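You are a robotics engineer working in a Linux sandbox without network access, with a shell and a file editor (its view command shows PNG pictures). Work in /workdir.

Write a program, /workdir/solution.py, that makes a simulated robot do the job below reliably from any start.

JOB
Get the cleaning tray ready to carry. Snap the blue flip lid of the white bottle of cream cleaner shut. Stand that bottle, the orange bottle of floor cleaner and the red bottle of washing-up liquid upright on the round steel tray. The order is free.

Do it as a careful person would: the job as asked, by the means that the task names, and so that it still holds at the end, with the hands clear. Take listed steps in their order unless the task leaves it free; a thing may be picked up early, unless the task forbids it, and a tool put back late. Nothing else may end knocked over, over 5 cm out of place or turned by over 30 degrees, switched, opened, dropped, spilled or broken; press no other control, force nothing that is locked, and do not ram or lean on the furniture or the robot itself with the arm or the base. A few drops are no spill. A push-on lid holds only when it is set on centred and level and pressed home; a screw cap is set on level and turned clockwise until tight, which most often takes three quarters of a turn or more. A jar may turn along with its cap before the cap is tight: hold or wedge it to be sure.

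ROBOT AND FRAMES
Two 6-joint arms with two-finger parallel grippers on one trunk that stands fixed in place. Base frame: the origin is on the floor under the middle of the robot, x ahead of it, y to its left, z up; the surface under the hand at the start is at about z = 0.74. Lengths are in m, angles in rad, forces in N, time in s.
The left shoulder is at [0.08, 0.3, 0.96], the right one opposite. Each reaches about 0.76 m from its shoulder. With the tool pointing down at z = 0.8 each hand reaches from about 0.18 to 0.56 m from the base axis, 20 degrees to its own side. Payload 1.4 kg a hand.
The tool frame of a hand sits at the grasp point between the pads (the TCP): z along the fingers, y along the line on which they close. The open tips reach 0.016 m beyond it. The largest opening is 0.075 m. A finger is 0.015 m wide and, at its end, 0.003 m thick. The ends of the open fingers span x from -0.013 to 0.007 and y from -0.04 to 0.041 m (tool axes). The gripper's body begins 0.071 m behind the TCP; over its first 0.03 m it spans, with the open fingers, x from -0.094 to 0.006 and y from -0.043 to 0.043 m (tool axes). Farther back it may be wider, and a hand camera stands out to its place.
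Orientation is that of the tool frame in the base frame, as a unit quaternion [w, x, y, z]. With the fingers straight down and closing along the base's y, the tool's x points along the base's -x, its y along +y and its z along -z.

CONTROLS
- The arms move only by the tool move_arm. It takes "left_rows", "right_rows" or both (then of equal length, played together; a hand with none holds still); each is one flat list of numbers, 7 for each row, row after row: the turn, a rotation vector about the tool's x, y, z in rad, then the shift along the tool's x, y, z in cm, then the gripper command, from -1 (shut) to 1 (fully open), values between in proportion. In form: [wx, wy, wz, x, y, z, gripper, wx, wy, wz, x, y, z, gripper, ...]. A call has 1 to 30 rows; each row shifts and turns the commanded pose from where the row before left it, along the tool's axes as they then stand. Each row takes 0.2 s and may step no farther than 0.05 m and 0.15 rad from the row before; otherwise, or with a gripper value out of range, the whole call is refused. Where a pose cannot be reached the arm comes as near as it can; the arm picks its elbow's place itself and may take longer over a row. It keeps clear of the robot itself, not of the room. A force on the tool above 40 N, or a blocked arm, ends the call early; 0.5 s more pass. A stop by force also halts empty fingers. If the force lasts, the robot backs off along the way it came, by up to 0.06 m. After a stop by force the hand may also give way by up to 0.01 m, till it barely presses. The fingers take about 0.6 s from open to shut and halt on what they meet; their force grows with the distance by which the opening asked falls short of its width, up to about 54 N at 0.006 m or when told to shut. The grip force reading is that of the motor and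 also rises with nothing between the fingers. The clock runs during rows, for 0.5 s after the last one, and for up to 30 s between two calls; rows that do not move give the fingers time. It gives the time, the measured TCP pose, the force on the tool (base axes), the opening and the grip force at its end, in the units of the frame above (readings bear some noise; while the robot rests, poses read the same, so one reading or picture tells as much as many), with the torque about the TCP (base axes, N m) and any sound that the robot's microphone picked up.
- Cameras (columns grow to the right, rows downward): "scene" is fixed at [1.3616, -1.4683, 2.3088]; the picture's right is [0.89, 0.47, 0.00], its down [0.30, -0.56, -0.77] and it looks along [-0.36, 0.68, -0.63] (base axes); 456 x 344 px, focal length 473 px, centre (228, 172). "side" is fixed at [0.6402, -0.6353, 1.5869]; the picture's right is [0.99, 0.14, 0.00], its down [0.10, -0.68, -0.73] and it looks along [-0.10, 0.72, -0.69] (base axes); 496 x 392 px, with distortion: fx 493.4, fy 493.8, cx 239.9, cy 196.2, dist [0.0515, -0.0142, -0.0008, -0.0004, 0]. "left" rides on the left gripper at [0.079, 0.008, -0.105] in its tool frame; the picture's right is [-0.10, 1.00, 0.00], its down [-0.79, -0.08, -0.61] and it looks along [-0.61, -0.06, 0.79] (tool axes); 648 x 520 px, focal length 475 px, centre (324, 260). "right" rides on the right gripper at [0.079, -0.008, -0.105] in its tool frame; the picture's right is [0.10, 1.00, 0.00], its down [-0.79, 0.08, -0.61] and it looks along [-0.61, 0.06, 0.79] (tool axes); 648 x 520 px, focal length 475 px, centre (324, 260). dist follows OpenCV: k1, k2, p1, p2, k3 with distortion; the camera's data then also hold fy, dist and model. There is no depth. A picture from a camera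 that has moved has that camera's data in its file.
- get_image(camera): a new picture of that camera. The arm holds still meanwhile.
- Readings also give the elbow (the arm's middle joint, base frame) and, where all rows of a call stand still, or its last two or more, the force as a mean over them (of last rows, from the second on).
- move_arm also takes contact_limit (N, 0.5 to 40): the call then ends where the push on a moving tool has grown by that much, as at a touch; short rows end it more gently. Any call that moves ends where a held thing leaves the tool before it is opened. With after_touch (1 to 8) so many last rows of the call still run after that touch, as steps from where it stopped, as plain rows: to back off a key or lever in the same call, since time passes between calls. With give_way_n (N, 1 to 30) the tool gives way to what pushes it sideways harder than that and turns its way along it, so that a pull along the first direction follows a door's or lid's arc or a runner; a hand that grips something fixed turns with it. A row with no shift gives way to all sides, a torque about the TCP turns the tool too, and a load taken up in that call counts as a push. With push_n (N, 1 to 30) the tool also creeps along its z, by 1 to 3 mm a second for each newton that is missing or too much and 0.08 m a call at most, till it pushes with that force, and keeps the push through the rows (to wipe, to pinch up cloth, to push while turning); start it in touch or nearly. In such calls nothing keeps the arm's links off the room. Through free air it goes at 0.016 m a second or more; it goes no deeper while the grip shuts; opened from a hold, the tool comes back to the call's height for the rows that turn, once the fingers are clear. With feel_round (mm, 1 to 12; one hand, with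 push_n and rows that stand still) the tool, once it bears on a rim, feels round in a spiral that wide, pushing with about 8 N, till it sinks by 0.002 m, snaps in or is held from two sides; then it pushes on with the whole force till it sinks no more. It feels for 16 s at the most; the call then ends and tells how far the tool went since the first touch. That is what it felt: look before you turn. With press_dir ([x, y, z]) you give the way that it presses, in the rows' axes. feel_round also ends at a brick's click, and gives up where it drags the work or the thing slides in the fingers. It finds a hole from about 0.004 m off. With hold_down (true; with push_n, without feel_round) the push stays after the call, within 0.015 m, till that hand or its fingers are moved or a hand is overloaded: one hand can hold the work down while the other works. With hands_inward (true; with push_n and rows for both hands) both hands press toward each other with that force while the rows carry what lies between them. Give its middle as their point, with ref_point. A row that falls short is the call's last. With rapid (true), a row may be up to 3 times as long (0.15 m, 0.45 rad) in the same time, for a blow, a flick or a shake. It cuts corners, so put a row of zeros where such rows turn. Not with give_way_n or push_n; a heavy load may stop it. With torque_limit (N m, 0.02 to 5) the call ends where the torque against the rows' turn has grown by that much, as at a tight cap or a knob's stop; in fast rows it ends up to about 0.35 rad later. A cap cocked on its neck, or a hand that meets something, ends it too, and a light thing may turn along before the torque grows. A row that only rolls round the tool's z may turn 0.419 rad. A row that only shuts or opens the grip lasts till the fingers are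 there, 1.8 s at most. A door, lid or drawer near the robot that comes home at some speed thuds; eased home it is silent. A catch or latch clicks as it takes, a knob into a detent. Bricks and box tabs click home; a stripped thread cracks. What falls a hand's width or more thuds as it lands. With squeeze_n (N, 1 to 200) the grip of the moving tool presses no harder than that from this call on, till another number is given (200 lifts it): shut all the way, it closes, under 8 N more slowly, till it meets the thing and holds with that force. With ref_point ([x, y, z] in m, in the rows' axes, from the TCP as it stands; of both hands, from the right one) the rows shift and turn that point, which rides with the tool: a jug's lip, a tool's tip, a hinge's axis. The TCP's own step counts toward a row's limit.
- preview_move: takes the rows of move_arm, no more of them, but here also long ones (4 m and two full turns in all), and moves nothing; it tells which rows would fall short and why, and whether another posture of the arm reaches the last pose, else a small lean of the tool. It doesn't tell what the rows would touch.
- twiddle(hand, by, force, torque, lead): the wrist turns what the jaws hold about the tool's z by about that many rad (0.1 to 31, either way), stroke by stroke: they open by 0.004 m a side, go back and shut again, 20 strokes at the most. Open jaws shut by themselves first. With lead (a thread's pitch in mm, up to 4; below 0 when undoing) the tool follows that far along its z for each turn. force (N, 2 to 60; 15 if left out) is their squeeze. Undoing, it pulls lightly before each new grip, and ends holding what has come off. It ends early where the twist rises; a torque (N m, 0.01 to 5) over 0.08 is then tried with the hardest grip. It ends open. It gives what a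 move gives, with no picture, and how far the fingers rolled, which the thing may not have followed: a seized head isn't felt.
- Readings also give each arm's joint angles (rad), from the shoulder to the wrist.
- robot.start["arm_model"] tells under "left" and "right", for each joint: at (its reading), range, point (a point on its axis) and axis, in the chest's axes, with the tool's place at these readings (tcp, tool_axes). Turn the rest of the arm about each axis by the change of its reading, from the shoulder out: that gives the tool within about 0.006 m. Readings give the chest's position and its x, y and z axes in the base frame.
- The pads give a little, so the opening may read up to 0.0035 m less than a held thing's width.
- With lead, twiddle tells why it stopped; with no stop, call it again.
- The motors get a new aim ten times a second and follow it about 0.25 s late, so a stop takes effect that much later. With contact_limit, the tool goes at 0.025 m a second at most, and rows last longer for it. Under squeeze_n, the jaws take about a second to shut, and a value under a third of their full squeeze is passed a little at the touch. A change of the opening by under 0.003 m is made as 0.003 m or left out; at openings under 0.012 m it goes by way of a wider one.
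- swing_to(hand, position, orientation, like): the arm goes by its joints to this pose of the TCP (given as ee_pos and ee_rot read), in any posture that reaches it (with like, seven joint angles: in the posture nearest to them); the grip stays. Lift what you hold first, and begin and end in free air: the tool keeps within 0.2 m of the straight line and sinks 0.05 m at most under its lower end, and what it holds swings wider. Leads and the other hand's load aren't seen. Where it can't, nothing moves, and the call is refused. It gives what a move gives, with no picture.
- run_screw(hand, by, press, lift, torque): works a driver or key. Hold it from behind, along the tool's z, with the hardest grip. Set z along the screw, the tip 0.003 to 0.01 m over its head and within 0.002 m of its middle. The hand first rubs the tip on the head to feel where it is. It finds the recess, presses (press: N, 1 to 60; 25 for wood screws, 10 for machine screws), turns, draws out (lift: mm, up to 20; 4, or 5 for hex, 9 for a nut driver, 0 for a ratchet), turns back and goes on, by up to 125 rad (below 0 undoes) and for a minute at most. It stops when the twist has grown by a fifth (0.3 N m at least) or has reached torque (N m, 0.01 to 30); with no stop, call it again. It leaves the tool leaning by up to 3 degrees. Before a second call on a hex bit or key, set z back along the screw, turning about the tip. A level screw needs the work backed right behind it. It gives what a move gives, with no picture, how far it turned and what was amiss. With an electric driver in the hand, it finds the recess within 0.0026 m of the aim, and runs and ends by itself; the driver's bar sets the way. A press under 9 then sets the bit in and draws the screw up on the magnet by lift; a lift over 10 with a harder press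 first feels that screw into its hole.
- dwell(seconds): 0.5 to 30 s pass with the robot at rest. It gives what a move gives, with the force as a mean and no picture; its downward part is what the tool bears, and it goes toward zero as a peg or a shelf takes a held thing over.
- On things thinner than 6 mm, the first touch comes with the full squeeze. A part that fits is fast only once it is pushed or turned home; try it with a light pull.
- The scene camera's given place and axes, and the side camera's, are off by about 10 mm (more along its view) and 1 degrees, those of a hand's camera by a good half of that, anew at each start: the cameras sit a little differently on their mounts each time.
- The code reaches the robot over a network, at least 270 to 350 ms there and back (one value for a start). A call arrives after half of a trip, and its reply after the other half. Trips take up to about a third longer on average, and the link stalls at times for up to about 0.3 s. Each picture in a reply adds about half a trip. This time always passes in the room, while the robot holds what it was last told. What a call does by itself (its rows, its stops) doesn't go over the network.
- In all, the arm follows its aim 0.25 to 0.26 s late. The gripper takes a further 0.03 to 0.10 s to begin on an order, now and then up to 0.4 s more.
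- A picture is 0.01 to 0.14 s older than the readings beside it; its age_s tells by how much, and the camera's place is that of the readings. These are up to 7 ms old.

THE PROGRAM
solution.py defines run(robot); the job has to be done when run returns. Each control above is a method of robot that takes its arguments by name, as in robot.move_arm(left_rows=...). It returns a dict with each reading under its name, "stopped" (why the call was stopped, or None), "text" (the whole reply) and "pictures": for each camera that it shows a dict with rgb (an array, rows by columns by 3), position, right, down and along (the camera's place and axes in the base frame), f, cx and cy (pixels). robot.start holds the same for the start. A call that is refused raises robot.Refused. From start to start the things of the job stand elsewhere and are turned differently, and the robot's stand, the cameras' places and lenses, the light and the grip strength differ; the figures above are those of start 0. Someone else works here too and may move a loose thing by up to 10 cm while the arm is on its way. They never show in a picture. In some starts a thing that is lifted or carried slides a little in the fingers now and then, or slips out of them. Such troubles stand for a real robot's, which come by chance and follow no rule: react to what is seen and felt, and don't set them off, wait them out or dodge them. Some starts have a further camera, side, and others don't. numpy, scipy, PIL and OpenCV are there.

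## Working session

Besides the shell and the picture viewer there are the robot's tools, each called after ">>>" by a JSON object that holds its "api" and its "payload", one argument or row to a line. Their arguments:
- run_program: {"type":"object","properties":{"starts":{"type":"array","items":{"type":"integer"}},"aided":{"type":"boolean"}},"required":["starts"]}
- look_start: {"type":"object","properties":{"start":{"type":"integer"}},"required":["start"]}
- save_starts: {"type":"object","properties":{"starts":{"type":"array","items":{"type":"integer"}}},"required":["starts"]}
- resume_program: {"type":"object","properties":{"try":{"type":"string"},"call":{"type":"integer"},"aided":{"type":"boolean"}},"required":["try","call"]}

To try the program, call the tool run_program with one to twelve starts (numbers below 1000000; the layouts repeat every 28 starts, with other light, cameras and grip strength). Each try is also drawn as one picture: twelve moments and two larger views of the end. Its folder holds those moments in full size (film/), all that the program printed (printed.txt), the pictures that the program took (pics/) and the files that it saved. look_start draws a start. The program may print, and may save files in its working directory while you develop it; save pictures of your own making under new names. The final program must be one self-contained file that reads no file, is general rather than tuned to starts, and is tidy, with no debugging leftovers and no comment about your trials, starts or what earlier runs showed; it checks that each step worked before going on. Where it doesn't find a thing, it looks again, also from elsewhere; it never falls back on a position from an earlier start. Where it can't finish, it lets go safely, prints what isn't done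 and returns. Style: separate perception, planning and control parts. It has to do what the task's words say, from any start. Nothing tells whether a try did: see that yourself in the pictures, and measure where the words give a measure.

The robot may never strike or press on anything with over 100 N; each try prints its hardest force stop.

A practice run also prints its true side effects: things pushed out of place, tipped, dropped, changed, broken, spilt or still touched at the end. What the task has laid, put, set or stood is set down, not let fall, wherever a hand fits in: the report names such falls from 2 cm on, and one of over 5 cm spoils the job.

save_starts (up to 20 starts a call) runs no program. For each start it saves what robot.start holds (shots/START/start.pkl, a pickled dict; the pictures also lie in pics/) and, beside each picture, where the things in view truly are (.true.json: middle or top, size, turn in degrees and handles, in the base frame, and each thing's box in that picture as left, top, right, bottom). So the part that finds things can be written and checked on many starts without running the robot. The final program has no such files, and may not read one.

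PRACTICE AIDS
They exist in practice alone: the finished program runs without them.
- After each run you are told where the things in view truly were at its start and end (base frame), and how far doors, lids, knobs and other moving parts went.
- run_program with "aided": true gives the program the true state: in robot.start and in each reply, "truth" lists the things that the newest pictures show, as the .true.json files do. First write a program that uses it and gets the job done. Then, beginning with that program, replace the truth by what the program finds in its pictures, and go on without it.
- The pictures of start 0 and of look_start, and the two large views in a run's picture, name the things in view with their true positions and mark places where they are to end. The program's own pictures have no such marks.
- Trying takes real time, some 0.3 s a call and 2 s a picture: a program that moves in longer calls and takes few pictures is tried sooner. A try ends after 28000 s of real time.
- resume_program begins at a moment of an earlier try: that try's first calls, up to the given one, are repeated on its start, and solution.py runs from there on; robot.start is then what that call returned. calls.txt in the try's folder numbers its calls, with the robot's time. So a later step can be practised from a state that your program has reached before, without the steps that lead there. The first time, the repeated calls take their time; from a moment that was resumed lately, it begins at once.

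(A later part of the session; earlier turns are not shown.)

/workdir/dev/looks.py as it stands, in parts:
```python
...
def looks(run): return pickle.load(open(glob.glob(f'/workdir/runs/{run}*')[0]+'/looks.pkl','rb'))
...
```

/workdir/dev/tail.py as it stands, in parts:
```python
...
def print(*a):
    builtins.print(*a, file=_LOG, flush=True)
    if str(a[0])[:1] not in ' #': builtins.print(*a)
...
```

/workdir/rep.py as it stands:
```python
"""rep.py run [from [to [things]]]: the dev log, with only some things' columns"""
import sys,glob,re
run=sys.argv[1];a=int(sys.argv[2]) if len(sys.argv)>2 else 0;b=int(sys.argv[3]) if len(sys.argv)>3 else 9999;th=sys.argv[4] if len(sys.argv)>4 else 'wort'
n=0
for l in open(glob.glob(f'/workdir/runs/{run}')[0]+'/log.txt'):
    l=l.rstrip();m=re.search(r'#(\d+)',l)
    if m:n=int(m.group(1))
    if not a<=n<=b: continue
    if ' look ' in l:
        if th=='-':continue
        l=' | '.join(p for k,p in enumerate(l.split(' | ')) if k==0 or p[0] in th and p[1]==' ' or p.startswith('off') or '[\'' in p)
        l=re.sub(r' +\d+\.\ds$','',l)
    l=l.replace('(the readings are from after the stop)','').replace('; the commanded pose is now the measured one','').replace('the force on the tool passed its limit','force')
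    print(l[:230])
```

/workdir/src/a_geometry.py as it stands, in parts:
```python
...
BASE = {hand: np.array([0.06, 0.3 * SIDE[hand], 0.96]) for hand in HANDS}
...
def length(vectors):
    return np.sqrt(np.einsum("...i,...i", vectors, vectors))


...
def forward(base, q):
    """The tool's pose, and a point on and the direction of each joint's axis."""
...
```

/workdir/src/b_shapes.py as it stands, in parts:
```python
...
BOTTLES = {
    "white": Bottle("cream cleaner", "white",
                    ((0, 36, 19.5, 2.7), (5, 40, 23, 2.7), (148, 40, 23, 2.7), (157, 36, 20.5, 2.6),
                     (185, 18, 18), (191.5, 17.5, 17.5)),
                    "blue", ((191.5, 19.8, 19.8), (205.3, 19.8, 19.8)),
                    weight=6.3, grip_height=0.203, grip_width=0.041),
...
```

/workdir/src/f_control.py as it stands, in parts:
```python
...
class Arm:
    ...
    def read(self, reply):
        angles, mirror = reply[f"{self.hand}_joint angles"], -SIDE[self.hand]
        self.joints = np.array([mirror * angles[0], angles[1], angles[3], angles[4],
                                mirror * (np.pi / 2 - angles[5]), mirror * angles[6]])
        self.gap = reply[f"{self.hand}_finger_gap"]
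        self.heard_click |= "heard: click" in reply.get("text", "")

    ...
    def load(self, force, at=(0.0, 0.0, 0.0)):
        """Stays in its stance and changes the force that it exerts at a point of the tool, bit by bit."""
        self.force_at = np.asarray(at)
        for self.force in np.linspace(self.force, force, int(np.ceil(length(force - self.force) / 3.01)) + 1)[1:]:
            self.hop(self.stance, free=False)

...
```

```bash
cd /workdir; python rep.py 031_start220 420 640 w | cut -c1-170; for r in runs/030_* runs/031_*; do echo -n "$r: "; awk '/plan_press/{p=$0} /load [0-9]+->0 gap 0.0 /{f=$4} /click/{c=1} /withdraw/{if(p!=""&&f!=""){printf "%s %s %s; ", p, f, c?"click":"NO"; p="";f="";c=0}}' $r/log.txt | sed 's/ *plan_press//g'; echo; done
```

```text
  #424 look sdr | w s0.73/286 -1,-2,0 y-0 L0/5 | off [-11  -5  -9] h0.71 tip [ 11.5  -2.6 210.2]
#424 t=421 load 2->0 gap 0.0 off [-11.362  -4.624  -9.175] F [2.4, -0.4, 1.4]
  #432 look sdr | w s0.79/322 -1,-2,0 y-0 L2/5 | off [1 3 0] h0.83
Trouble: the lid did not snap shut.
  #439 look sdlr | w s0.76/253 -1,-2,0 y-1 L2/5 | off [ 1 -1 -2] h0.00
#439 t=434 withdraw
  #450 look sdlr | w s0.77/384 -1,-2,0 y-0 L3/5
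#450 t=446 shut_lid
   plan_press ['right', -0.04, 0.28, 0.69] 0s
#450 t=446 relay
   plan_relay [0.37] 2s
#450 t=446 transfer white right pick [ 0.776 -0.244  0.944 -0.399  0.148] place [0.533 0.059 0.943 0.02  0.148] worry 0.24 0.02
  #462 look sdlr | w s0.77/289 -1,-2,0 y-1 L3/5 | off [ 0  2 -3] h0.81
  #470 look sdlr | w s0.75/224 -1,-2,0 y-1 L3/5 | off [0 0 3] h0.00
  #476 look sdr | w s0.69/284 -1,-2,0 y-1 L3/5 | off [ 0 -2  2] h0.64
  #483 look sdr | w s0.66/275 -1,-2,0 y-0 L3/5 | off [0 2 2] h0.64
#484 t=484 load 0->6 gap 0.0429 off [0.772 1.622 0.779] F [-9.3, -1.5, 0.4]
  #494 look sdlr | w s0.60/243 -0,-2,1 y-2 t3/3 L4/6 | off [ -1  -1 -19] h0.53
#494 t=491 put
  #501 look sdlr | w s0.61/304 -0,-2,-0 y-1 L4/6 | off [-1 -1 -3] h0.58
  #509 look sdlr | w s0.59/290 0,-2,0 y-2 L4/6 | off [ 1 -1 -3] h0.60
  #520 look sdlr | w s0.58/333 1,-0,0 y-2 L4/6 | off [-2  1  0] h0.59
  #527 look sdlr | w s0.56/313 0,-1,0 y-1 L4/7 | off [0 1 1] h0.57
  #535 look sdlr | w s0.56/308 -0,-1,0 y-1 L3/7 | off [0 0 5] h0.58
#538 t=538 load 6->0 gap 0.0432 off [0.608 0.709 5.311] F [0.6, 0.2, -2.6]
#544 t=545 withdraw
  #557 look sdlr | w s0.77/415 0,-0,-0 y-0 L4/5
#557 t=556 shut_lid
   plan_press ['right', 0.71, 0.74, 0.01] 0s
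  #567 look sdlr | w s0.78/424 0,-0,-0 y-0 L4/5 | off [ 1  0 -1] h0.84
  #573 look sdr | w s0.74/271 0,-0,-0 y-0 L3/5 | off [ 3 -1  4] h0.95
  #579 look sdr | w s0.77/335 -0,-0,-0 y-1 L3/5 | off [ 1  2 -2] h0.89
  #588 look sdr | w s0.74/330 0,-1,-0 y-1 L4/5 | off [-1  0  1] h0.88
#588 t=587 load 0->2 gap 0.0 off [-0.551  0.205  0.796] F [-1.6, -1.3, -1.9]
  #593 look sdr | w s0.73/330 0,-1,-0 y-1 L4/5 | off [-3 -2 -2] h0.87 tip [  3.9  -8.1 218.4]
#593 t=592 load 2->5 gap 0.0 off [-5.235 -3.085 -1.612] F [0.9, 0.4, 1.7]
  #598 look sdr | w s0.72/331 0,-1,0 y-0 L3/5 | off [-5 -3 -2] h0.86 tip [  4.1  -8.  217.8]
#598 t=596 load 5->8 gap 0.0 off [-7.209 -4.76  -2.162] F [-4.2, -3.6, 2.2]
  #603 look sdr | w s0.74/326 0,-1,0 y-0 L3/4 | off [-7 -4 -2] h0.90 tip [  3.8  -8.1 218.1]
#603 t=600 load 8->11 gap 0.0 off [-8.738 -5.861 -1.773] F [-0.9, -0.8, 8.0]
  #608 look sdr | w s0.73/325 0,-1,0 y-0 L3/4 | off [-9 -6 -3] h0.88 tip [  4.1  -8.6 217.1]
#608 t=605 load 11->14 gap 0.0 off [-10.709  -6.278  -2.7  ] F [-4.4, -2.8, 9.4]
  #613 look sdr | w s0.75/323 0,-1,0 y-0 L3/4 | off [-11  -7  -3] h0.89 tip [  4.7  -8.4 216.2]
#613 t=609 load 14->17 gap 0.0 off [-11.095  -6.493  -3.458] F [-4.8, -4.0, 12.5]
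  #618 look sdr | w s0.74/324 0,-1,0 y-0 L2/3 | off [-11  -7  -3] h0.89 tip [  4.5  -8.2 217. ]
#618 t=613 load 17->20 gap 0.0 off [-10.994  -6.483  -2.698] F [-3.0, -3.2, 16.4]
   #619 !! ['heard: click']
#619 t=616 load 20->0 gap 0.0 off [-3.627 -2.764 -7.475] F [-3.0, -1.9, 18.5]
  #633 look sdr | w s0.75/326 0,-1,-0 y-1 L0/-0 | off [ 0  0 -2] h0.89
#633 t=628 withdraw
runs/030_start14:  ['left', -0.51, 0.85, 0.0] 0s 23->0 click; 
runs/030_start16:  ['right', 0.61, 0.69, 0.03] 0s 17->0 click; 
runs/030_start19:  ['left', -1.53, 0.25, 0.3] 0s 17->0 click; 
runs/030_start20:  ['left', -1.1, 0.59, 0.06] 0s 14->0 click; 
runs/030_start24:  ['right', 0.19, 0.28, 0.18] 0s 14->0 click; 
runs/030_start26:  ['right', 0.71, 0.85, 0.0] 0s 11->0 click; 
runs/030_start27:  ['right', -0.05, 0.85, 0.0] 0s 14->0 click; 
runs/030_start3:  ['right', 0.62, 0.85, 0.0] 0s 11->0 click; 
runs/031_start199:  ['right', 0.62, 0.84, 0.0] 0s 11->0 click; 
runs/031_start203:  ['right', 0.54, 0.85, 0.0] 0s 11->0 click; 
runs/031_start204:  ['left', -1.23, 0.85, 0.05] 1s 14->0 click; 
runs/031_start210:  ['left', -0.52, 0.85, 0.0] 0s 14->0 click; 
runs/031_start211:  ['right', 1.41, 0.54, 0.32] 1s 14->0 click; 
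runs/031_start215:  ['left', -1.53, 0.25, 0.3] 0s 14->0 click; 
runs/031_start216:  ['left', -1.03, 0.62, 0.05] 0s 14->0 click; 
runs/031_start217:  ['right', 0.77, 0.85, 0.0] 0s 11->0 click; 
runs/031_start220:  ['right', 0.19, 0.3, 0.16] 1s 20->0 NO; ['right', 0.49, 0.2, 0.31] 0s 14->0 NO; ['right', 0.0, 0.29, 0.43] 0s 20->0 NO; ['right', 0.51, 0.2, 0.57] 0s 2->0 NO; ['right', 0.71, 0.74, 0.01] 0s 20->0 click; 
runs/031_start221:  ['left', -0.8, 0.85, 0.0] 0s 20->0 click; 
runs/031_start222:  ['right', 0.71, 0.85, 0.0] 1s 8->0 click; 
runs/031_start223:  ['right', -0.05, 0.85, 0.0] 0s 23->0 click; 
```

```bash
cd /workdir; cat dev/t26.py; python dev/t26.py 031_start217 325 345
```

```text
import sys,pickle,glob,numpy as np
sys.path.insert(0,'/workdir')
np.set_printoptions(precision=3,suppress=True,linewidth=200)
exec(open('/workdir/src/a_geometry.py').read()); exec(open('/workdir/src/b_shapes.py').read())
run,a,b=sys.argv[1],int(sys.argv[2]),int(sys.argv[3])
S=pickle.load(open(f'/workdir/runs/{run}/swings.pkl','rb'))
for s in S:
    if a<=s['n']<=b:
        t=forward(BASE[s['hand']],s['cmd'])[0]
        print(s['n'],s['hand'][0],'cmd',s['cmd'],'q',s['q'],'st',t.stance,'F',s['F'],'f',round(float(length(s['force'])),1),s['stop'] or '')
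327 r cmd [ 0.663  1.139  0.768 -0.551  0.016 -0.018] q [ 0.66   1.148  0.799 -0.496  0.021 -0.019] st [ 0.654  0.166  1.054  0.675 -0.214] F [-0.8, -1.4, -1.4] f 2.6 
328 r cmd [ 0.663  1.115  0.752 -0.615  0.016 -0.018] q [ 0.66   1.148  0.799 -0.497  0.021 -0.019] st [ 0.651  0.164  1.095  0.673 -0.318] F [-15.6, -13.1, -4.3] f 5.2 
329 r cmd [ 0.663  1.091  0.736 -0.679  0.015 -0.018] q [ 0.661  1.143  0.801 -0.494  0.018 -0.019] st [ 0.645  0.159  1.136  0.67  -0.423] F [-13.3, -10.1, -8.4] f 7.9 
330 r cmd [ 0.663  1.067  0.72  -0.743  0.015 -0.018] q [ 0.661  1.14   0.799 -0.496  0.018 -0.021] st [ 0.637  0.153  1.176  0.667 -0.527] F [-8.8, -7.2, -10.0] f 10.5 
331 r cmd [ 0.664  1.07   0.684 -0.688  0.015 -0.014] q [ 0.661  1.147  0.763 -0.45   0.016 -0.017] st [ 0.638  0.155  1.178  0.671 -0.504] F [-13.1, -10.0, -11.0] f 10.5 
332 r cmd [ 0.665  1.038  0.655 -0.652  0.019 -0.017] q [ 0.66   1.141  0.74  -0.412  0.019 -0.017] st [ 0.631  0.151  1.207  0.672 -0.53 ] F [-13.6, -11.0, -13.7] f 10.5 
338 r cmd [ 0.665  0.903  0.928 -0.827 -0.142 -0.051] q [ 0.66   1.103  0.871 -0.489 -0.098 -0.017] st [ 0.63   0.114  1.209  0.518 -0.56 ] F [-5.5, -4.2, 0.7] f 10.5 stopped (right hand): the force on the tool passed its limit at 40 N (the readings are from after the stop); the commanded pose is now the measured one
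345 r cmd [ 0.662  1.027  0.925 -0.478 -0.094 -0.008] q [ 0.66   1.047  0.918 -0.475 -0.092 -0.016] st [ 0.652  0.141  1.04   0.568 -0.096] F [4.9, 4.3, -2.3] f 0.0 
```

```bash
cd /workdir; ls runs/031_start217; cat > dev/t30.py <<'E'
import sys,pickle,glob,json,numpy as np
for r in sorted(glob.glob('/workdir/runs/02[6-9]_*')+glob.glob('/workdir/runs/03*')):
    try: L=pickle.load(open(r+'/looks.pkl','rb'))
    except Exception as e: print(r[-14:],'no',e); continue
    st=int(r.split('start')[1]); ref={}
    for f in glob.glob(f'/workdir/shots/{st%28}/pics/*.true.json')+glob.glob(f'/workdir/shots/{st%28}/*.true.json'):
        d=json.load(open(f)); d=d if isinstance(d,list) else d.get('things',d.get('truth',[]))
        for x in d: ref[x['name']]=x['centre']
    N={'cream cleaner': 'white', 'cleaner bottle': 'orange', 'washing-up liquid': 'red', 'round tray': 'tray'}
    last={N[k]:np.array(v) for k,v in ref.items() if k in N}; out=[]; was=None
    for l in L:
        held=l['args'][0] if l['kind']=='follow' else None
        for n,t in l['truth'].items():
            if n=='lid': continue
            c=np.array(t['centre'])
            if n in last and n not in (held,was) and np.linalg.norm(c-last[n])>.006: out.append((l['n'],n,int(1000*np.linalg.norm(c-last[n]))))
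            last[n]=c
        was=held
    print(r[-14:],len(ref),out)
E
python dev/t30.py
```

```text
calls.txt
film
film.png
log.txt
looks.pkl
pics
printed.txt
solution.py
swings.pkl
ns/026_start11 6 []
uns/026_start2 6 []
ns/026_start22 6 []
uns/026_start5 6 []
ns/027_start11 6 [(385, 'white', 11), (435, 'white', 9)]
uns/027_start2 6 []
ns/027_start22 6 []
uns/027_start5 6 []
ns/028_start13 6 []
ns/028_start14 6 []
ns/028_start15 6 []
ns/028_start16 6 []
ns/028_start17 6 []
ns/028_start18 6 [(282, 'white', 6)]
ns/028_start19 6 []
ns/028_start20 6 []
ns/028_start21 6 []
ns/028_start23 6 []
ns/028_start24 6 []
ns/028_start25 6 []
ns/029_start20 6 [(328, 'red', 108)]
ns/029_start24 6 []
ns/030_start14 6 []
ns/030_start16 6 []
ns/030_start19 6 []
ns/030_start20 6 []
ns/030_start24 6 []
ns/030_start26 6 []
ns/030_start27 6 []
uns/030_start3 6 []
s/031_start199 6 []
s/031_start203 6 []
s/031_start204 6 []
s/031_start210 6 []
s/031_start211 6 []
s/031_start215 6 []
s/031_start216 6 []
s/031_start217 6 []
s/031_start220 6 [(841, 'white', 9)]
s/031_start221 6 [(158, 'white', 6)]
s/031_start222 6 []
s/031_start223 6 []
```

```bash
cd /workdir; cat src/c_vision.py
```

```text
# ======================================================================================
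# Perception: pictures and outlines
# ======================================================================================

PAINTS = ("white", "orange", "red", "blue", "dark", "steel")
DIRECTIONS = 8
CHANCE = 0.2   # the evidence that an outline point finds at a wrong place
MOUNT_SPREAD = np.r_[[0.005] * 3, [0.009] * 3]


def paint_likeness(rgb):
    """For colours in 0..1, how well each fits each paint (last axis, in the order of PAINTS)."""
    hsv = cv2.cvtColor(np.ascontiguousarray(rgb, np.float32), cv2.COLOR_RGB2HSV)
    hue, saturation, value = wrap(hsv[..., 0] - 90, 360) + 90, hsv[..., 1], hsv[..., 2]
    lit = ramp(value, 0.05, 0.15)
    return np.stack([ramp(saturation, 0.5, 0.3) * ramp(value, 0.15, 0.3),
                     ramp(hue, 8, 15) * ramp(hue, 55, 45) * ramp(saturation, 0.3, 0.55) * lit,
                     ramp(hue, -25, -15) * ramp(hue, 20, 12) * ramp(saturation, 0.3, 0.55) * lit,
                     ramp(hue, 185, 200) * ramp(hue, 270, 250) * ramp(saturation, 0.15, 0.35) * ramp(value, 0.02, 0.08),
                     ramp(value, 0.8, 0.55) * ramp(saturation, 0.6, 0.4),
                     np.ones_like(value)], -1).astype(np.float32)


@dataclass(frozen=True)
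class ArmState:
    joints: np.ndarray
    gap: float


class View:
    """A picture with the place and the axes (right, down, along) of its camera."""

    def __init__(self, camera, picture, arms):
        self.camera, self.arms = camera, arms
        self.focal, self.centre = float(picture["f"]), np.array([picture["cx"], picture["cy"]], float) - 0.5
        rgb = np.asarray(picture["rgb"])[..., :3].astype(np.float32) / 255
        self.size = np.array(rgb.shape[1::-1])
        self.filled = np.ones(rgb.shape[:2], np.uint8)
        if picture.get("dist") is not None:
            rgb = self._straighten(rgb, picture)
        self.rgb = cv2.GaussianBlur(rgb, (0, 0), 0.6)
        axes = np.array([picture["right"], picture["down"], picture["along"]], float).T
        self.told_position, self.told_axes = np.array(picture["position"], float), Rotation.from_matrix(axes).as_matrix()
        self.position, self.axes = self.told_position, self.told_axes
        self.usable = self.filled
        self.slack = np.zeros(7)   # this picture's own shift and turn of the hand, and swelling of outlines
        self.reduced = {}

    def _straighten(self, rgb, picture):
        ideal = np.array([[self.focal, 0, self.centre[0]], [0, self.focal, self.centre[1]], [0, 0, 1]])
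        real = ideal.copy()
        real[1, 1] = picture.get("fy", self.focal)
        maps = cv2.initUndistortRectifyMap(real, np.array(picture["dist"], float), None, ideal,
                                           tuple(int(n) for n in self.size), cv2.CV_32FC1)
        self.filled = cv2.remap(self.filled, *maps, cv2.INTER_NEAREST)
        return cv2.remap(rgb, *maps, cv2.INTER_CUBIC, borderMode=cv2.BORDER_REPLICATE).clip(0, 1)

    def depth(self, points):
        return (points - self.position) @ self.axes[:, 2]

    def project(self, points):
        local = (points - self.position) @ self.axes
        return self.centre + self.focal * local[..., :2] / np.maximum(local[..., 2:], 0.01)

    def may_show(self, point, radius):
        local = (point - self.position) @ self.axes
        half = np.maximum(self.centre, self.size - self.centre) / self.focal
        return local[2] > 0 and bool(np.all(np.abs(local[:2]) - half * local[2] < radius * np.hypot(1, half)))

    def shows(self, pixels):
        column, row = np.moveaxis(np.rint(np.clip(pixels, 0, self.size - 1)).astype(int), -1, 0)
        inside = (column > 2) & (row > 2) & (column < self.size[0] - 3) & (row < self.size[1] - 3)
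        return inside & (self.usable[row, column] > 0)

    def sample(self, pixels):
        return cv2.remap(self.rgb, pixels.astype(np.float32), None, cv2.INTER_LINEAR, borderMode=cv2.BORDER_REPLICATE)

    def shrink_for(self, depth, grain):
        """The factor that makes a pixel about as large as the grain (m) at that depth."""
        return min((1, 2, 3, 4, 6, 8), key=lambda k: abs(np.log(k * max(depth, 0.1) / (grain * self.focal))))

    def layers(self, shrink):
        """Edge strength for each direction and likeness to each paint, in a smaller picture."""
        if shrink not in self.reduced:
            rgb = cv2.resize(self.rgb, None, fx=1 / shrink, fy=1 / shrink, interpolation=cv2.INTER_AREA)
            dx, dy = (cv2.Sobel(rgb, cv2.CV_32F, *order, scale=1 / 8) for order in ((1, 0), (0, 1)))
            angles = np.arange(DIRECTIONS) * np.pi / DIRECTIONS
            slope = np.stack([length(dx * np.cos(a) + dy * np.sin(a)) for a in angles], -1).astype(np.float32)
            steepest = slope.max(-1, keepdims=True)
            noise = 0.006 + 0.02 * rgb.mean(-1, keepdims=True)
            edges = (slope / (steepest + 1e-6)) ** 8 * steepest ** 2 / (steepest ** 2 + noise ** 2)
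            self.reduced[shrink] = edges, paint_likeness(rgb)
        return self.reduced[shrink]

    def evidence(self, pixels, normals, paints, shrink):
        """For outline points, 0..1: is there an edge of that direction with that paint inside it?"""
        edges, likeness = self.layers(shrink)
        limit = np.array(edges.shape[1::-1]) - 1

        def cell(offset):
            index = np.rint(np.clip((pixels + 0.5) / shrink - 0.5 + offset * normals, 0, limit)).astype(np.intp)
            return index[..., 1], index[..., 0]

        direction = np.rint(azimuth_of(normals) * DIRECTIONS / np.pi).astype(np.intp) % DIRECTIONS
        return edges[(*cell(0), direction)] * likeness[(*cell(-1.6), paints)]


@dataclass
class Outline:
    """Points on the visible outline of a thing, with the outward normals in the picture."""
    points: np.ndarray
    pixels: np.ndarray
    normals: np.ndarray
    paints: np.ndarray
    on_lid: np.ndarray

    def __len__(self):
        return len(self.points)

    def __getitem__(self, chosen):
        return Outline(*(column[chosen] for column in vars(self).values()))

    @staticmethod
    def join(outlines):
        return Outline(*map(np.concatenate, zip(*(vars(outline).values() for outline in outlines))))


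class Polygon:
    """The picture of a convex piece."""

    def __init__(self, view, points):
        pixels = view.project(points)
        order = cv2.convexHull(pixels.astype(np.float32), returnPoints=False)[:, 0]
        self.points, self.corners = points[order], pixels[order]
        sides = np.roll(self.corners, -1, 0) - self.corners
        self.lengths = length(sides) + 1e-9
        self.normals = sides[:, ::-1] * [1, -1] / self.lengths[:, None]

    def distance(self, pixels):
        return (pixels @ self.normals.T - dot(self.corners, self.normals)).max(1)

    def outline(self, view, spacing, paint, on_lid=False):
        ends = np.cumsum(self.lengths)
        count = int(np.clip(ends[-1] / spacing, 4, 400))
        along = (np.arange(count) + 0.5) * ends[-1] / count
        side = np.searchsorted(ends, along)
        share = ((ends[side] - along) / self.lengths[side])[:, None]
        points = share * self.points[side] + (1 - share) * np.roll(self.points, -1, 0)[side]
        return Outline(points, view.project(points), self.normals[side],
                       np.full(count, PAINTS.index(paint)), np.full(count, on_lid))


BODY_PIECES = {name: loft(bottle.body) for name, bottle in BOTTLES.items()}
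CAP_PIECES = {name: loft(bottle.cap) for name, bottle in BOTTLES.items()}
MIDDLE = {name: UP * (0.12 if name in BOTTLES else 0.02) for name in THINGS}


def clear_of(polygons, pixels, margin):
    clear = np.ones(len(pixels), bool)
    for polygon in polygons:
        clear &= polygon.distance(pixels) > margin
    return clear


def figure(view, name, pose, spacing):
    """The polygons that a thing covers, and its outline with a point about every so many metres."""
    step = max(2.0, spacing * view.focal / max(view.depth(pose.place(MIDDLE[name])), 0.25))
    if name == "tray":
        return [], Outline.join([Polygon(view, pose.place(circle)).outline(view, 1.5 * step, "steel")
                                 for circle in TRAY_RINGS])
    bottle = BOTTLES[name]
    lid = lid_pieces(pose.lid) if name == "white" else []
    body, cap, lid = ([Polygon(view, pose.place(piece)) for piece in pieces]
                      for pieces in (BODY_PIECES[name], CAP_PIECES[name], lid))
    top = cap + lid
    lower = Outline.join([polygon.outline(view, step, bottle.paint) for polygon in body])
    upper = Outline.join([polygon.outline(view, step / 2, bottle.cap_paint, polygon in lid) for polygon in top])
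    lower = lower[clear_of(body, lower.pixels + 0.1 * lower.normals, 0) & clear_of(top, lower.pixels, 1)]
    alike = top + body if bottle.cap_paint == bottle.paint else top
    upper = upper[clear_of(alike, upper.pixels + 0.1 * upper.normals, 0)]
    return body + top, Outline.join([lower, upper])


def behind_tray_wall(view, tray, points):
    rim = tray.origin[2] + TRAY_HEIGHT
    share = (rim - points[:, 2]) / np.maximum(view.position[2] - points[:, 2], 1e-3)
    crossing = points + share[:, None] * (view.position - points)
    inside, crosses_inside = (length((p - tray.origin)[:, :2]) < TRAY_RADIUS for p in (points, crossing))
    return (points[:, 2] < rim - 0.002) & (inside != crosses_inside)


def outlines(view, poses, spacing=0.006):
    """The outline of each thing in the picture, less what the other things or the robot hide."""
    figures = {name: figure(view, name, pose, spacing) for name, pose in poses.items()
               if view.may_show(pose.place(MIDDLE[name]), 0.16)}
    found = {}
    for name, (_, outline) in figures.items():
        outline = outline[view.shows(outline.pixels) & (view.depth(outline.points) > 0.05)]
        away = length(((outline.points if name == "tray" else poses[name].origin) - view.position)[..., :2])
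        seen = np.ones(len(outline), bool)
        if "tray" in poses:
            seen &= ~behind_tray_wall(view, poses["tray"], outline.points)
        for other, (polygons, _) in figures.items():
            if other != name:
                in_front = away < length((poses[other].origin - view.position)[:2])
                seen &= in_front | clear_of(polygons, outline.pixels, 2.5)
        if seen.sum() >= 8:
            found[name] = outline[seen]
    return found


def find_edges(view, outline, reach, sheen=0.0):
    """For each outline point, how far out the picture's edge lies (px) and how clear it is (0..1).
    A glossy rim may hide the paint over the width of its sheen (px)."""
    step = max(0.5, reach / 8)
    depth, deeper = (int(np.ceil(max(2.0, width) / step)) for width in (0, sheen))
    offsets = np.arange(-int(reach / step) - deeper, int(reach / step) + depth + 1) * step
    line = outline.pixels[:, None] + offsets[:, None] * outline.normals[:, None]
    tangents = outline.normals[:, None, ::-1] * [-1, 1]
    before, middle, after = (view.sample(line + shift * tangents) for shift in (-1.2, 0, 1.2))
    colour = (before + middle + after) / 3
    slope, skew = length(np.gradient(colour, step, axis=1)), length(after - before) / 2.4
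    likeness = np.take_along_axis(paint_likeness(colour), outline.paints[:, None, None], 2)[..., 0]
    noise = 0.006 + 0.02 * colour.mean(-1)
    painted = np.maximum(np.roll(likeness, depth, 1), 0.85 * np.roll(likeness, deeper, 1))
    clear = slope ** 2 / (slope ** 2 + noise ** 2 + 4 * skew ** 2) * painted
    clear *= (slope >= np.roll(slope, 1, 1)) & (slope > np.roll(slope, -1, 1)) & (np.abs(offsets) <= reach)
    contrast = 1 + np.roll(likeness, depth, 1) - np.roll(likeness, -depth, 1)
    best = np.argmax(clear * contrast * np.sqrt(slope) * np.exp(-(offsets / reach) ** 2), 1).clip(1, len(offsets) - 2)
    rows = np.arange(len(best))
    low, peak, high = (slope[rows, best + k] for k in (-1, 0, 1))
    fraction = np.clip((high - low) / np.maximum(2 * (2 * peak - low - high), 1e-9), -0.5, 0.5)
    return offsets[best] + fraction * step, clear[rows, best]


def best_shift(view, outline, span, grain=0.003):
    """The shift within the span (px) that lays an outline best on the picture.
    Gives the offsets along its normals, how sure that is (0..1), and the shift's step (px)."""
    depth = np.median(view.depth(outline.points))
    shrink = max(view.shrink_for(depth, grain), view.shrink_for(view.focal, span / 20))
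    steps = shrink * np.arange(-np.ceil(span / shrink), np.ceil(span / shrink) + 1)
    shifts = np.stack(np.meshgrid(steps, steps), -1).reshape(-1, 2)
    sparse = outline[::len(outline) // 200 + 1]
    pixels = sparse.pixels + shifts[:, None]
    evidence = view.evidence(pixels, sparse.normals, sparse.paints, shrink)
    score = ((evidence - CHANCE) * view.shows(pixels)).mean(1) - 0.04 * (length(shifts) / span) ** 2
    return outline.normals @ shifts[score.argmax()], ramp(score.max(), 0.05, 0.25), shrink


def scan_table(views, name, guesses, low, high, tolerance):
    """Slides each guessed pose over a patch of the table. Gives the best pose and its score."""
    step, tile = 0.006, 25
    xs, ys = (np.arange(low[k], high[k] + step, step) for k in (0, 1))
    places = np.stack([*np.meshgrid(xs, ys, indexing="ij"), np.zeros((len(xs), len(ys)))], -1)
    scores = np.zeros((len(views), len(guesses), len(xs), len(ys)), np.float32)
    for (v, view), i, j in itertools.product(enumerate(views), range(0, len(xs), tile), range(0, len(ys), tile)):
        patch = places[i:i + tile, j:j + tile]
        centre = patch.mean((0, 1))
        middle = centre + guesses[0].place(MIDDLE[name])
        if not view.may_show(middle, 0.15):
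            continue
        shrink = view.shrink_for(view.depth(middle), step)
        if name in BOTTLES and not paint_near(view, middle, BOTTLES[name].hallmark, shrink):
            continue
        for g, guess in enumerate(guesses):
            outline = figure(view, name, replace(guess, origin=guess.origin + centre), 0.013)[1]
            pixels = view.project(outline.points + (patch - centre)[:, :, None])
            evidence = view.evidence(pixels, outline.normals, outline.paints, shrink)
            scores[v, g, i:i + tile, j:j + tile] = ((evidence - CHANCE) * view.shows(pixels)).mean(-1)
    reach = int(round(tolerance / step))
    disc = cv2.getStructuringElement(cv2.MORPH_ELLIPSE, (2 * reach + 1,) * 2)
    total = np.array([[cv2.dilate(layer, disc) for layer in layers] for layers in scores]).sum(0)
    total += 0.1 * scores.sum(0)
    g, i, j = np.unravel_index(total.argmax(), total.shape)
    return replace(guesses[g], origin=guesses[g].origin + places[i, j]), total[g, i, j]


def paint_near(view, point, paint, shrink):
    likeness = view.layers(shrink)[1][..., PAINTS.index(paint)]
    radius = 0.22 * view.focal / max(view.depth(point), 0.1)
    (left, top), (right, bottom) = ((view.project(point) + [[-radius], [radius]]) / shrink).clip(0, 1e4).astype(int)
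    return np.count_nonzero(likeness[top:bottom, left:right] > 0.5) > 5


def finger_outlines(view, gap):
    """The outline of the front part of each finger, for a view whose camera is given in the tool frame."""
    pieces = finger_pieces(gap)
    for finger in (pieces[:2], pieces[2:]):
        polygons = [Polygon(view, piece) for piece in finger]
        outline = Outline.join([polygon.outline(view, 4, "dark") for polygon in polygons])
        yield outline[view.shows(outline.pixels) & (outline.points[:, 2] > -0.025)
                      & clear_of(polygons, outline.pixels + outline.normals, 0)]


def find_mount(views):
    """How far a hand's camera sits off its told mount (shift and turn, tool axes), from its open fingers."""
    view = copy.copy(views[0])
    view.rgb = np.max([other.rgb for other in views], 0)   # the dark fingers stay, all else turns bright
    view.reduced = {}
    state = view.arms[view.camera]
    told = forward(BASE[view.camera], state.joints)[0].inverse() @ Pose(view.told_position, view.told_axes)

    def aim(error):
        view.position, view.axes = told.origin + error[:3], turn(error[3:]) @ told.axes
        return view

    def misfit(error):
        moved = dot(aim(error).project(outline.points) - outline.pixels, outline.normals)
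        return np.r_[0.3 * weights * np.arcsinh(moved - offsets), error / MOUNT_SPREAD]

    error = np.zeros(6)
    for reach in (60, 25, 8, 5, 3):
        fingers = list(finger_outlines(aim(error), state.gap))
        outline = Outline.join(fingers)
        if reach > 10:
            offsets, weights = np.concatenate([best_shift(view, finger, reach, 0.0005)[0] for finger in fingers]), 0.5
        else:
            offsets, weights = find_edges(view, outline, reach)
        error = least_squares(misfit, error, x_scale=MOUNT_SPREAD).x
    return error if np.mean(weights * (np.abs(offsets) < 1.5)) > 0.4 else None
```

```bash
cd /workdir; cat src/d_belief.py
```

```text
# ======================================================================================
# Perception: where things are
# ======================================================================================

def about(point):
    """Takes a shift and a turn about the point to the same motion told about the origin."""
    change = np.eye(6)
    change[:3, 3:] = np.cross(point, np.eye(3)).T
    return change


def spread(shift, rise, tilt, yaw, lid=0.0):
    """Standard deviations of a pose (m and degrees)."""
    return np.r_[shift, shift, rise, np.radians([tilt, tilt, yaw, lid])] + 1e-5


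ROUGHLY_FOUND = spread(0.025, 0.002, 0.3, 25, 3)
JUST_FOUND = spread(0.01, 0.003, 0.3, 12, 3)
DRIFT = spread(0.001, 0, 0, 1, 1)
SET_DOWN = spread(0.005, 0.002, 2, 4, 2)
DROPPED = spread(0.015, 0.003, 2, 12, 2)
IN_HAND = spread(0.008, 0.008, 2.5, 4, 2)
LID_MOVED = spread(0.002, 0.001, 1, 2, 10)

# A hand's error: lasting offsets of its joints, its sag and its tool, then a shift and a turn that change with the posture.
POSTURE_SPREAD = np.r_[[0.004] * 3, [0.012] * 3]
HAND_SPREAD = np.r_[[0.025] * 6, 0.04, [0.003] * 3, POSTURE_SPREAD]
HAND_BENT = np.r_[np.zeros(10), POSTURE_SPREAD]


class Belief:
    """The things' poses and the errors of cameras and hands, kept by an iterated Kalman filter."""

    CAMERA_SPREAD = np.r_[[0.008] * 3, [0.011] * 3]
    HAND_SLACK = np.r_[[0.002] * 3, [0.007] * 3, 0.3]
    CAMERA_SLACK = np.r_[[0.0002] * 3, [0.0002] * 3, 0.3]
    SURE, CONVINCING, CREDIBLE = 0.55, 0.42, 0.32   # shares of an outline that lie on edges of the pictures

    def __init__(self, fixed_cameras):
        spreads = {**dict.fromkeys(fixed_cameras, self.CAMERA_SPREAD), **dict.fromkeys(HANDS, HAND_SPREAD),
                   **dict.fromkeys(THINGS, JUST_FOUND)}
        ends = np.cumsum([len(values) for values in spreads.values()])
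        self.block = {key: slice(end - len(spreads[key]), end) for key, end in zip(spreads, ends)}
        self.covariance = np.diag(np.concatenate(list(spreads.values())) ** 2)
        self.errors = np.zeros(ends[-1])
        self.mounts = {hand: np.zeros(6) for hand in HANDS}
        self.poses, self.lost, self.postures = {}, frozenset(), dict.fromkeys(HANDS, 0.0)
        self.support, self.sight = {}, {}

    def copy(self):
        twin = copy.copy(self)
        twin.covariance, twin.errors, twin.poses = self.covariance.copy(), self.errors.copy(), dict(self.poses)
        return twin

    def put(self, name, pose, deviations):
        block = self.block[name]
        self.poses[name], self.lost = pose, self.lost - {name}
        self.covariance[block] = self.covariance[:, block] = 0
        self.covariance[block, block] = np.diag(deviations ** 2)

    def loosen(self, name, deviations):
        self.covariance[self.block[name], self.block[name]] += np.diag(deviations ** 2)

    # -- cameras and hands

    def _hand_error(self, view):
        """The told tool pose, its believed shift and turn, and how these depend on the hand's unknowns."""
        tool, points, directions = forward(BASE[view.camera], view.arms[view.camera].joints)
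        model = np.zeros((6, len(HAND_SPREAD)))
        model[:3, :6], model[3:, :6] = 0.2 * np.cross(directions, tool.origin - points).T, directions.T
        model[3:, 6] = directions[1] * (length((points[3] - points[0])[:2]) - 0.2)   # sag with the reach
        model[:3, 7:10] = model[:3, 10:13] = model[3:, 13:] = tool.axes
        return tool, 0.06 * model[:, 6] + model @ self.errors[self.block[view.camera]] + view.slack[:6], model

    def _take_postures(self, arms):
        """Lets the changing part of each hand's error fade, the more the farther its arm has moved."""
        for hand, state in arms.items():
            kept, part = np.exp(-0.7 * length(state.joints - self.postures[hand])), slice(self.block[hand].stop - 6, self.block[hand].stop)
            self.errors[part] *= kept
            self.covariance[part] *= kept
            self.covariance[:, part] *= kept
            self.loosen(hand, np.sqrt(1 - kept ** 2) * HAND_BENT)
        self.postures = {hand: state.joints for hand, state in arms.items()}

    def tool_pose(self, view):
        """Where the hand that took a picture really was."""
        told, error, _ = self._hand_error(view)
        return Pose(told.origin + error[:3], turn(error[3:]) @ told.axes)

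    def aim(self, view):
        """Sets a view's camera to its believed pose. Gives how that moves with its errors and with its slack."""
        if view.camera in HANDS:
            (tool, error, model), mount = self._hand_error(view), self.mounts[view.camera]
            pivot, turned = tool.origin, turn(tool.axes @ mount[3:]) @ view.told_axes
            offset = view.told_position + tool.axes @ mount[:3] - pivot
        else:
            pivot, offset, turned = view.told_position, np.zeros(3), view.told_axes
            error, model = self.errors[self.block[view.camera]] + view.slack[:6], np.eye(6)
        view.position, view.axes = pivot + error[:3] + turn(error[3:]) @ offset, turn(error[3:]) @ turned
        return about(pivot) @ model, about(pivot)

    def mask_robot(self, view):
        self.aim(view)
        covered = np.zeros_like(view.filled)
        for hand, state in view.arms.items():
            if hand == view.camera:
                for piece in finger_pieces(state.gap) + [PALM]:
                    corners = np.rint(Polygon(view, self.tool_pose(view).place(piece)).corners).astype(np.int32)
                    cv2.fillConvexPoly(covered, corners, 1)
                    cv2.polylines(covered, [corners], True, 1, 13)
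                continue
            centres, radii = arm_spheres(BASE[hand], state.joints, state.gap)
            for pixel, depth, radius in zip(view.project(centres), view.depth(centres), radii):
                if depth > 0.08:
                    size = int((radius + 0.004) * view.focal / depth)
                    cv2.circle(covered, tuple(int(n) for n in pixel), size, 1, -1)
        view.usable = view.filled & (1 - covered)

    # -- fitting

    def _slack_spread(self, view):
        return self.HAND_SLACK if view.camera in HANDS else self.CAMERA_SLACK

    def _slopes(self, view, name, outline, own, size):
        """How far (px) each outline point moves outward per unit of each unknown."""
        local = (outline.points - view.position) @ view.axes
        pull = np.c_[outline.normals, -dot(outline.normals, local[:, :2]) / local[:, 2]]
        pull = pull * (view.focal / local[:, 2:]) @ view.axes.T
        wrench = np.c_[pull, np.cross(outline.points, pull)]
        pose, (by_error, by_slack) = self.poses[name], self.aim(view)
        on_hinge = np.cross(outline.points - pose.place(LID_PIVOT), pull) @ -pose.axes[:, 0]
        slopes = np.zeros((len(outline), size))
        slopes[:, self.block[name]] = np.c_[wrench @ about(pose.origin), on_hinge * outline.on_lid]
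        slopes[:, self.block[view.camera]] = -wrench @ by_error
        slopes[:, own] = np.c_[-wrench @ by_slack, np.full(len(outline), name != "tray")]
        return slopes

    def _move(self, views, step):
        self.errors += step[:len(self.errors)]
        for name, pose in self.poses.items():
            change = step[self.block[name]]
            self.poses[name] = Pose(pose.origin + change[:3], turn(change[3:6]) @ pose.axes,
                                    max(0.0, pose.lid + change[6]))
        for view, slack in zip(views, step[len(self.errors):].reshape(-1, 7)):
            view.slack = view.slack + slack
            self.aim(view)

    def _measure(self, view, stage, own, covariance):
        """For each thing in a view: slopes, offsets to the picture, weights, and the offsets' grain (px)."""
        seen = outlines(view, {name: pose for name, pose in self.poses.items() if name not in self.lost})
        slopes = {name: self._slopes(view, name, outline, own, len(covariance)) for name, outline in seen.items()}
        doubt = {name: np.sqrt(dot(rows @ covariance, rows).max()) for name, rows in slopes.items()}
        for name, outline in seen.items():
            if stage is None:
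                offsets, weights, shrink = best_shift(view, outline, np.clip(3 * doubt[name], 4, 60))
                weights, grain = 0.2 * weights, shrink
            else:
                scale = view.focal / np.median(view.depth(outline.points))
                reach = stage * max(1.0, scale / 900)
                offsets, weights = find_edges(view, outline, reach, 0.004 * scale)
                offsets = offsets - view.slack[6] * (name != "tray")
                grain = np.hypot(max(0.5, reach / 4), 0.0004 * scale)
            yield (name, view.camera), slopes[name], offsets, weights * np.ones(len(outline)), grain

    def fit(self, views, slides=2):
        """Takes in new pictures: first slides whole outlines into place, then snaps them to ever nearer edges."""
        size = len(self.errors)
        for view in views:
            view.slack = np.zeros(7)
            self.mask_robot(view)
        covariance = block_diag(self.covariance, *(np.diag(self._slack_spread(view) ** 2) for view in views))
        prior, moved = np.linalg.inv(covariance), np.zeros(len(covariance))
        for stage in [None] * slides + [6, 6, 4, 4, 3, 2.5]:
            found = [item for k, view in enumerate(views)
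                     for item in self._measure(view, stage, slice(size + 7 * k, size + 7 * k + 7), covariance)]
            if not found:
                break
            slopes, offsets, weights = (np.concatenate([item[k] for item in found]) for k in (1, 2, 3))
            grain = np.concatenate([np.full(len(item[2]), item[4]) for item in found])
            step = np.zeros(len(prior))
            for leniency in (4, 2, 1, 1):
                trust = 0.2 * weights / (grain ** 2 + ((offsets - slopes @ step) / leniency) ** 2)
                information = prior + slopes.T @ (slopes * trust[:, None])
                step = np.linalg.solve(information, slopes.T @ (trust * offsets) - prior @ moved)
            moved += step
            self._move(views, step)
            covariance = np.linalg.inv(information)
        self.covariance = covariance[:size, :size]
        self.sight = {key: sum(len(item[2]) for item in found if key in item[0]) for key in self.block}
        self.support = {key: sum(np.sum(weights * (np.abs(offsets - rows @ step) < 2 * grain))
                                 for keys, rows, offsets, weights, grain in found if key in keys) / max(count, 1)
                        for key, count in self.sight.items()}
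        return self

    # -- searching

    def _search(self, views, name, low, high, tolerance, turns):
        """The likeliest standing pose of a thing in a patch of the table."""
        for view in views:
            self.mask_robot(view)
        lid = self.poses[name].lid if name in self.poses else LID_AJAR * (name == "white")
        yaws = np.arange(turns * (2 if lid > LID_NEARLY_SHUT else 1)) * np.pi / turns if name in BOTTLES else [0.0]
        return scan_table(views, name, [Pose.standing(TABLE * UP, yaw, lid) for yaw in yaws], low, high, tolerance)[0]

    def _reconsider(self, views, names, radius, slides):
        """Seeks the named things anew around where they seem to be, and takes the poses that fit better."""
        best = self.copy().fit(views, slides)
        centres = {name: best.poses[name].origin for name in names}
        found = {name: best._search(views, name, centre - radius, centre + radius, 0.006, 9) for name, centre in centres.items()}
        for name, pose in found.items():
            rival = self.copy()
            rival.put(name, pose, JUST_FOUND)
            if rival.fit(views, slides).support[name] > max(best.support[name] + 0.03, self.CONVINCING):
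                self.put(name, pose, JUST_FOUND)
                best = rival

    def discover(self, views, names, low, high):
        """Finds things whose place is not known."""
        earlier = self.copy()
        self._take_postures(views[-1].arms)
        for name in names:
            self.put(name, self._search(views, name, low, high, 0.04, 3), ROUGHLY_FOUND)
        self._reconsider(views, [name for name in names if name in BOTTLES], 0.02, 4)
        self._accept(views, 4, self.copy().fit(views, 4))
        self.poses.update({name: pose for name, pose in earlier.poses.items() if name in self.lost})

    def follow(self, views, held=None):
        """Takes in new pictures. What has left its place is sought in the neighbourhood."""
        for name in THINGS:
            self.loosen(name, DRIFT)
        self._take_postures(views[0].arms)
        trial = self.copy().fit(views)
        doubtful = trial.doubtful(THINGS, self.CONVINCING) - {held}
        if doubtful:
            self._reconsider(views, sorted(doubtful), 0.13, 2)
            trial = self.copy().fit(views)
        for hand in sorted(trial.doubtful(HANDS, self.SURE)):
            rival = self.copy()
            rival.loosen(hand, 2 * HAND_BENT)
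            if rival.fit(views, 3).support[hand] > trial.support[hand] + 0.06:
                self.loosen(hand, 2 * HAND_BENT)
                trial = rival
        self._accept(views, 2, trial)

    def _accept(self, views, slides, trial):
        """Takes over a trial fit, less the things that it does not bear out: those count as lost."""
        if trial.doubtful(THINGS, self.CREDIBLE):
            self.lost |= trial.doubtful(THINGS, self.CREDIBLE)
            trial = self.copy().fit(views, slides)
        vars(self).update(vars(trial))

    def doubtful(self, keys, least):
        """Those of the things or cameras that should have shown much in the last pictures, but have too little support."""
        return {key for key in keys if self.sight[key] > 40 and self.support[key] < least}
```

```bash
cd /workdir; cat > dev/t31.py <<'E'
import sys,pickle,glob,json,numpy as np
np.set_printoptions(precision=3,suppress=True)
exec(open('/workdir/src/a_geometry.py').read()); exec(open('/workdir/src/b_shapes.py').read())
for r in sorted(glob.glob('/workdir/runs/02[4-9]_*')+glob.glob('/workdir/runs/03*')):
    try: L=pickle.load(open(r+'/looks.pkl','rb')); S=pickle.load(open(r+'/swings.pkl','rb'))
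    except Exception as e: continue
    for s in S:
        if s['stop'] and 'left the tool' in s['stop']:
            b=[l for l in L if l['n']<=s['n']][-1]; a=[l for l in L if l['n']>s['n']][0]
            name=b['args'][0]; t=forward(BASE[s['hand']],s['q0'])[0].origin; t1=forward(BASE[s['hand']],s['q'])[0].origin
            tray=b['after']['poses']['tray'][0]; tr=a['truth'].get(name,{})
            print(r[14:],s['n'],name,'foot mm',int(1000*(t[2]-.74-BOTTLES[name].grip_height)),int(1000*(t1[2]-.74-BOTTLES[name].grip_height)),'from tray axis',int(1000*length((t-tray)[:2])),int(1000*length((t1-tray)[:2])),'tilt after',tr.get('tilt'))
E
python dev/t31.py
```

```text
Traceback (most recent call last):
  File "/workdir/dev/t31.py", line 12, in <module>
    print(r[14:],s['n'],name,'foot mm',int(1000*(t[2]-.74-BOTTLES[name].grip_height)),int(1000*(t1[2]-.74-BOTTLES[name].grip_height)),'from tray axis',int(1000*length((t-tray)[:2])),int(1000*length((t1-tray)[:2])),'tilt after',tr.get('tilt'))
                                                          ~~~~~~~^^^^^^
KeyError: None
```

```bash
cd /workdir; sed -i "s/name=b\['args'\]\[0\];/name=b['args'][0] or min(BOTTLES,key=lambda n:length((b['after']['poses'][n][0]-forward(BASE[s['hand']],s['q0'])[0].origin)[:2]));/" dev/t31.py; python dev/t31.py
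```

```text
027_start11 378 white foot mm -3 44 from tray axis 412 399 tilt after 0
027_start11 428 white foot mm 43 49 from tray axis 409 407 tilt after 0
028_start16 238 orange foot mm 29 95 from tray axis 300 295 tilt after 0
028_start18 275 white foot mm 82 81 from tray axis 273 273 tilt after 0
028_start25 479 red foot mm 64 86 from tray axis 213 175 tilt after 90
031_start210 184 orange foot mm 9 94 from tray axis 405 392 tilt after 0
031_start210 331 white foot mm 76 93 from tray axis 276 275 tilt after 0
031_start211 396 red foot mm 52 52 from tray axis 396 395 tilt after 0
031_start217 182 white foot mm 94 114 from tray axis 308 307 tilt after 0
031_start220 691 red foot mm 12 53 from tray axis 407 347 tilt after 1
031_start220 834 white foot mm -4 65 from tray axis 270 257 tilt after 0
```

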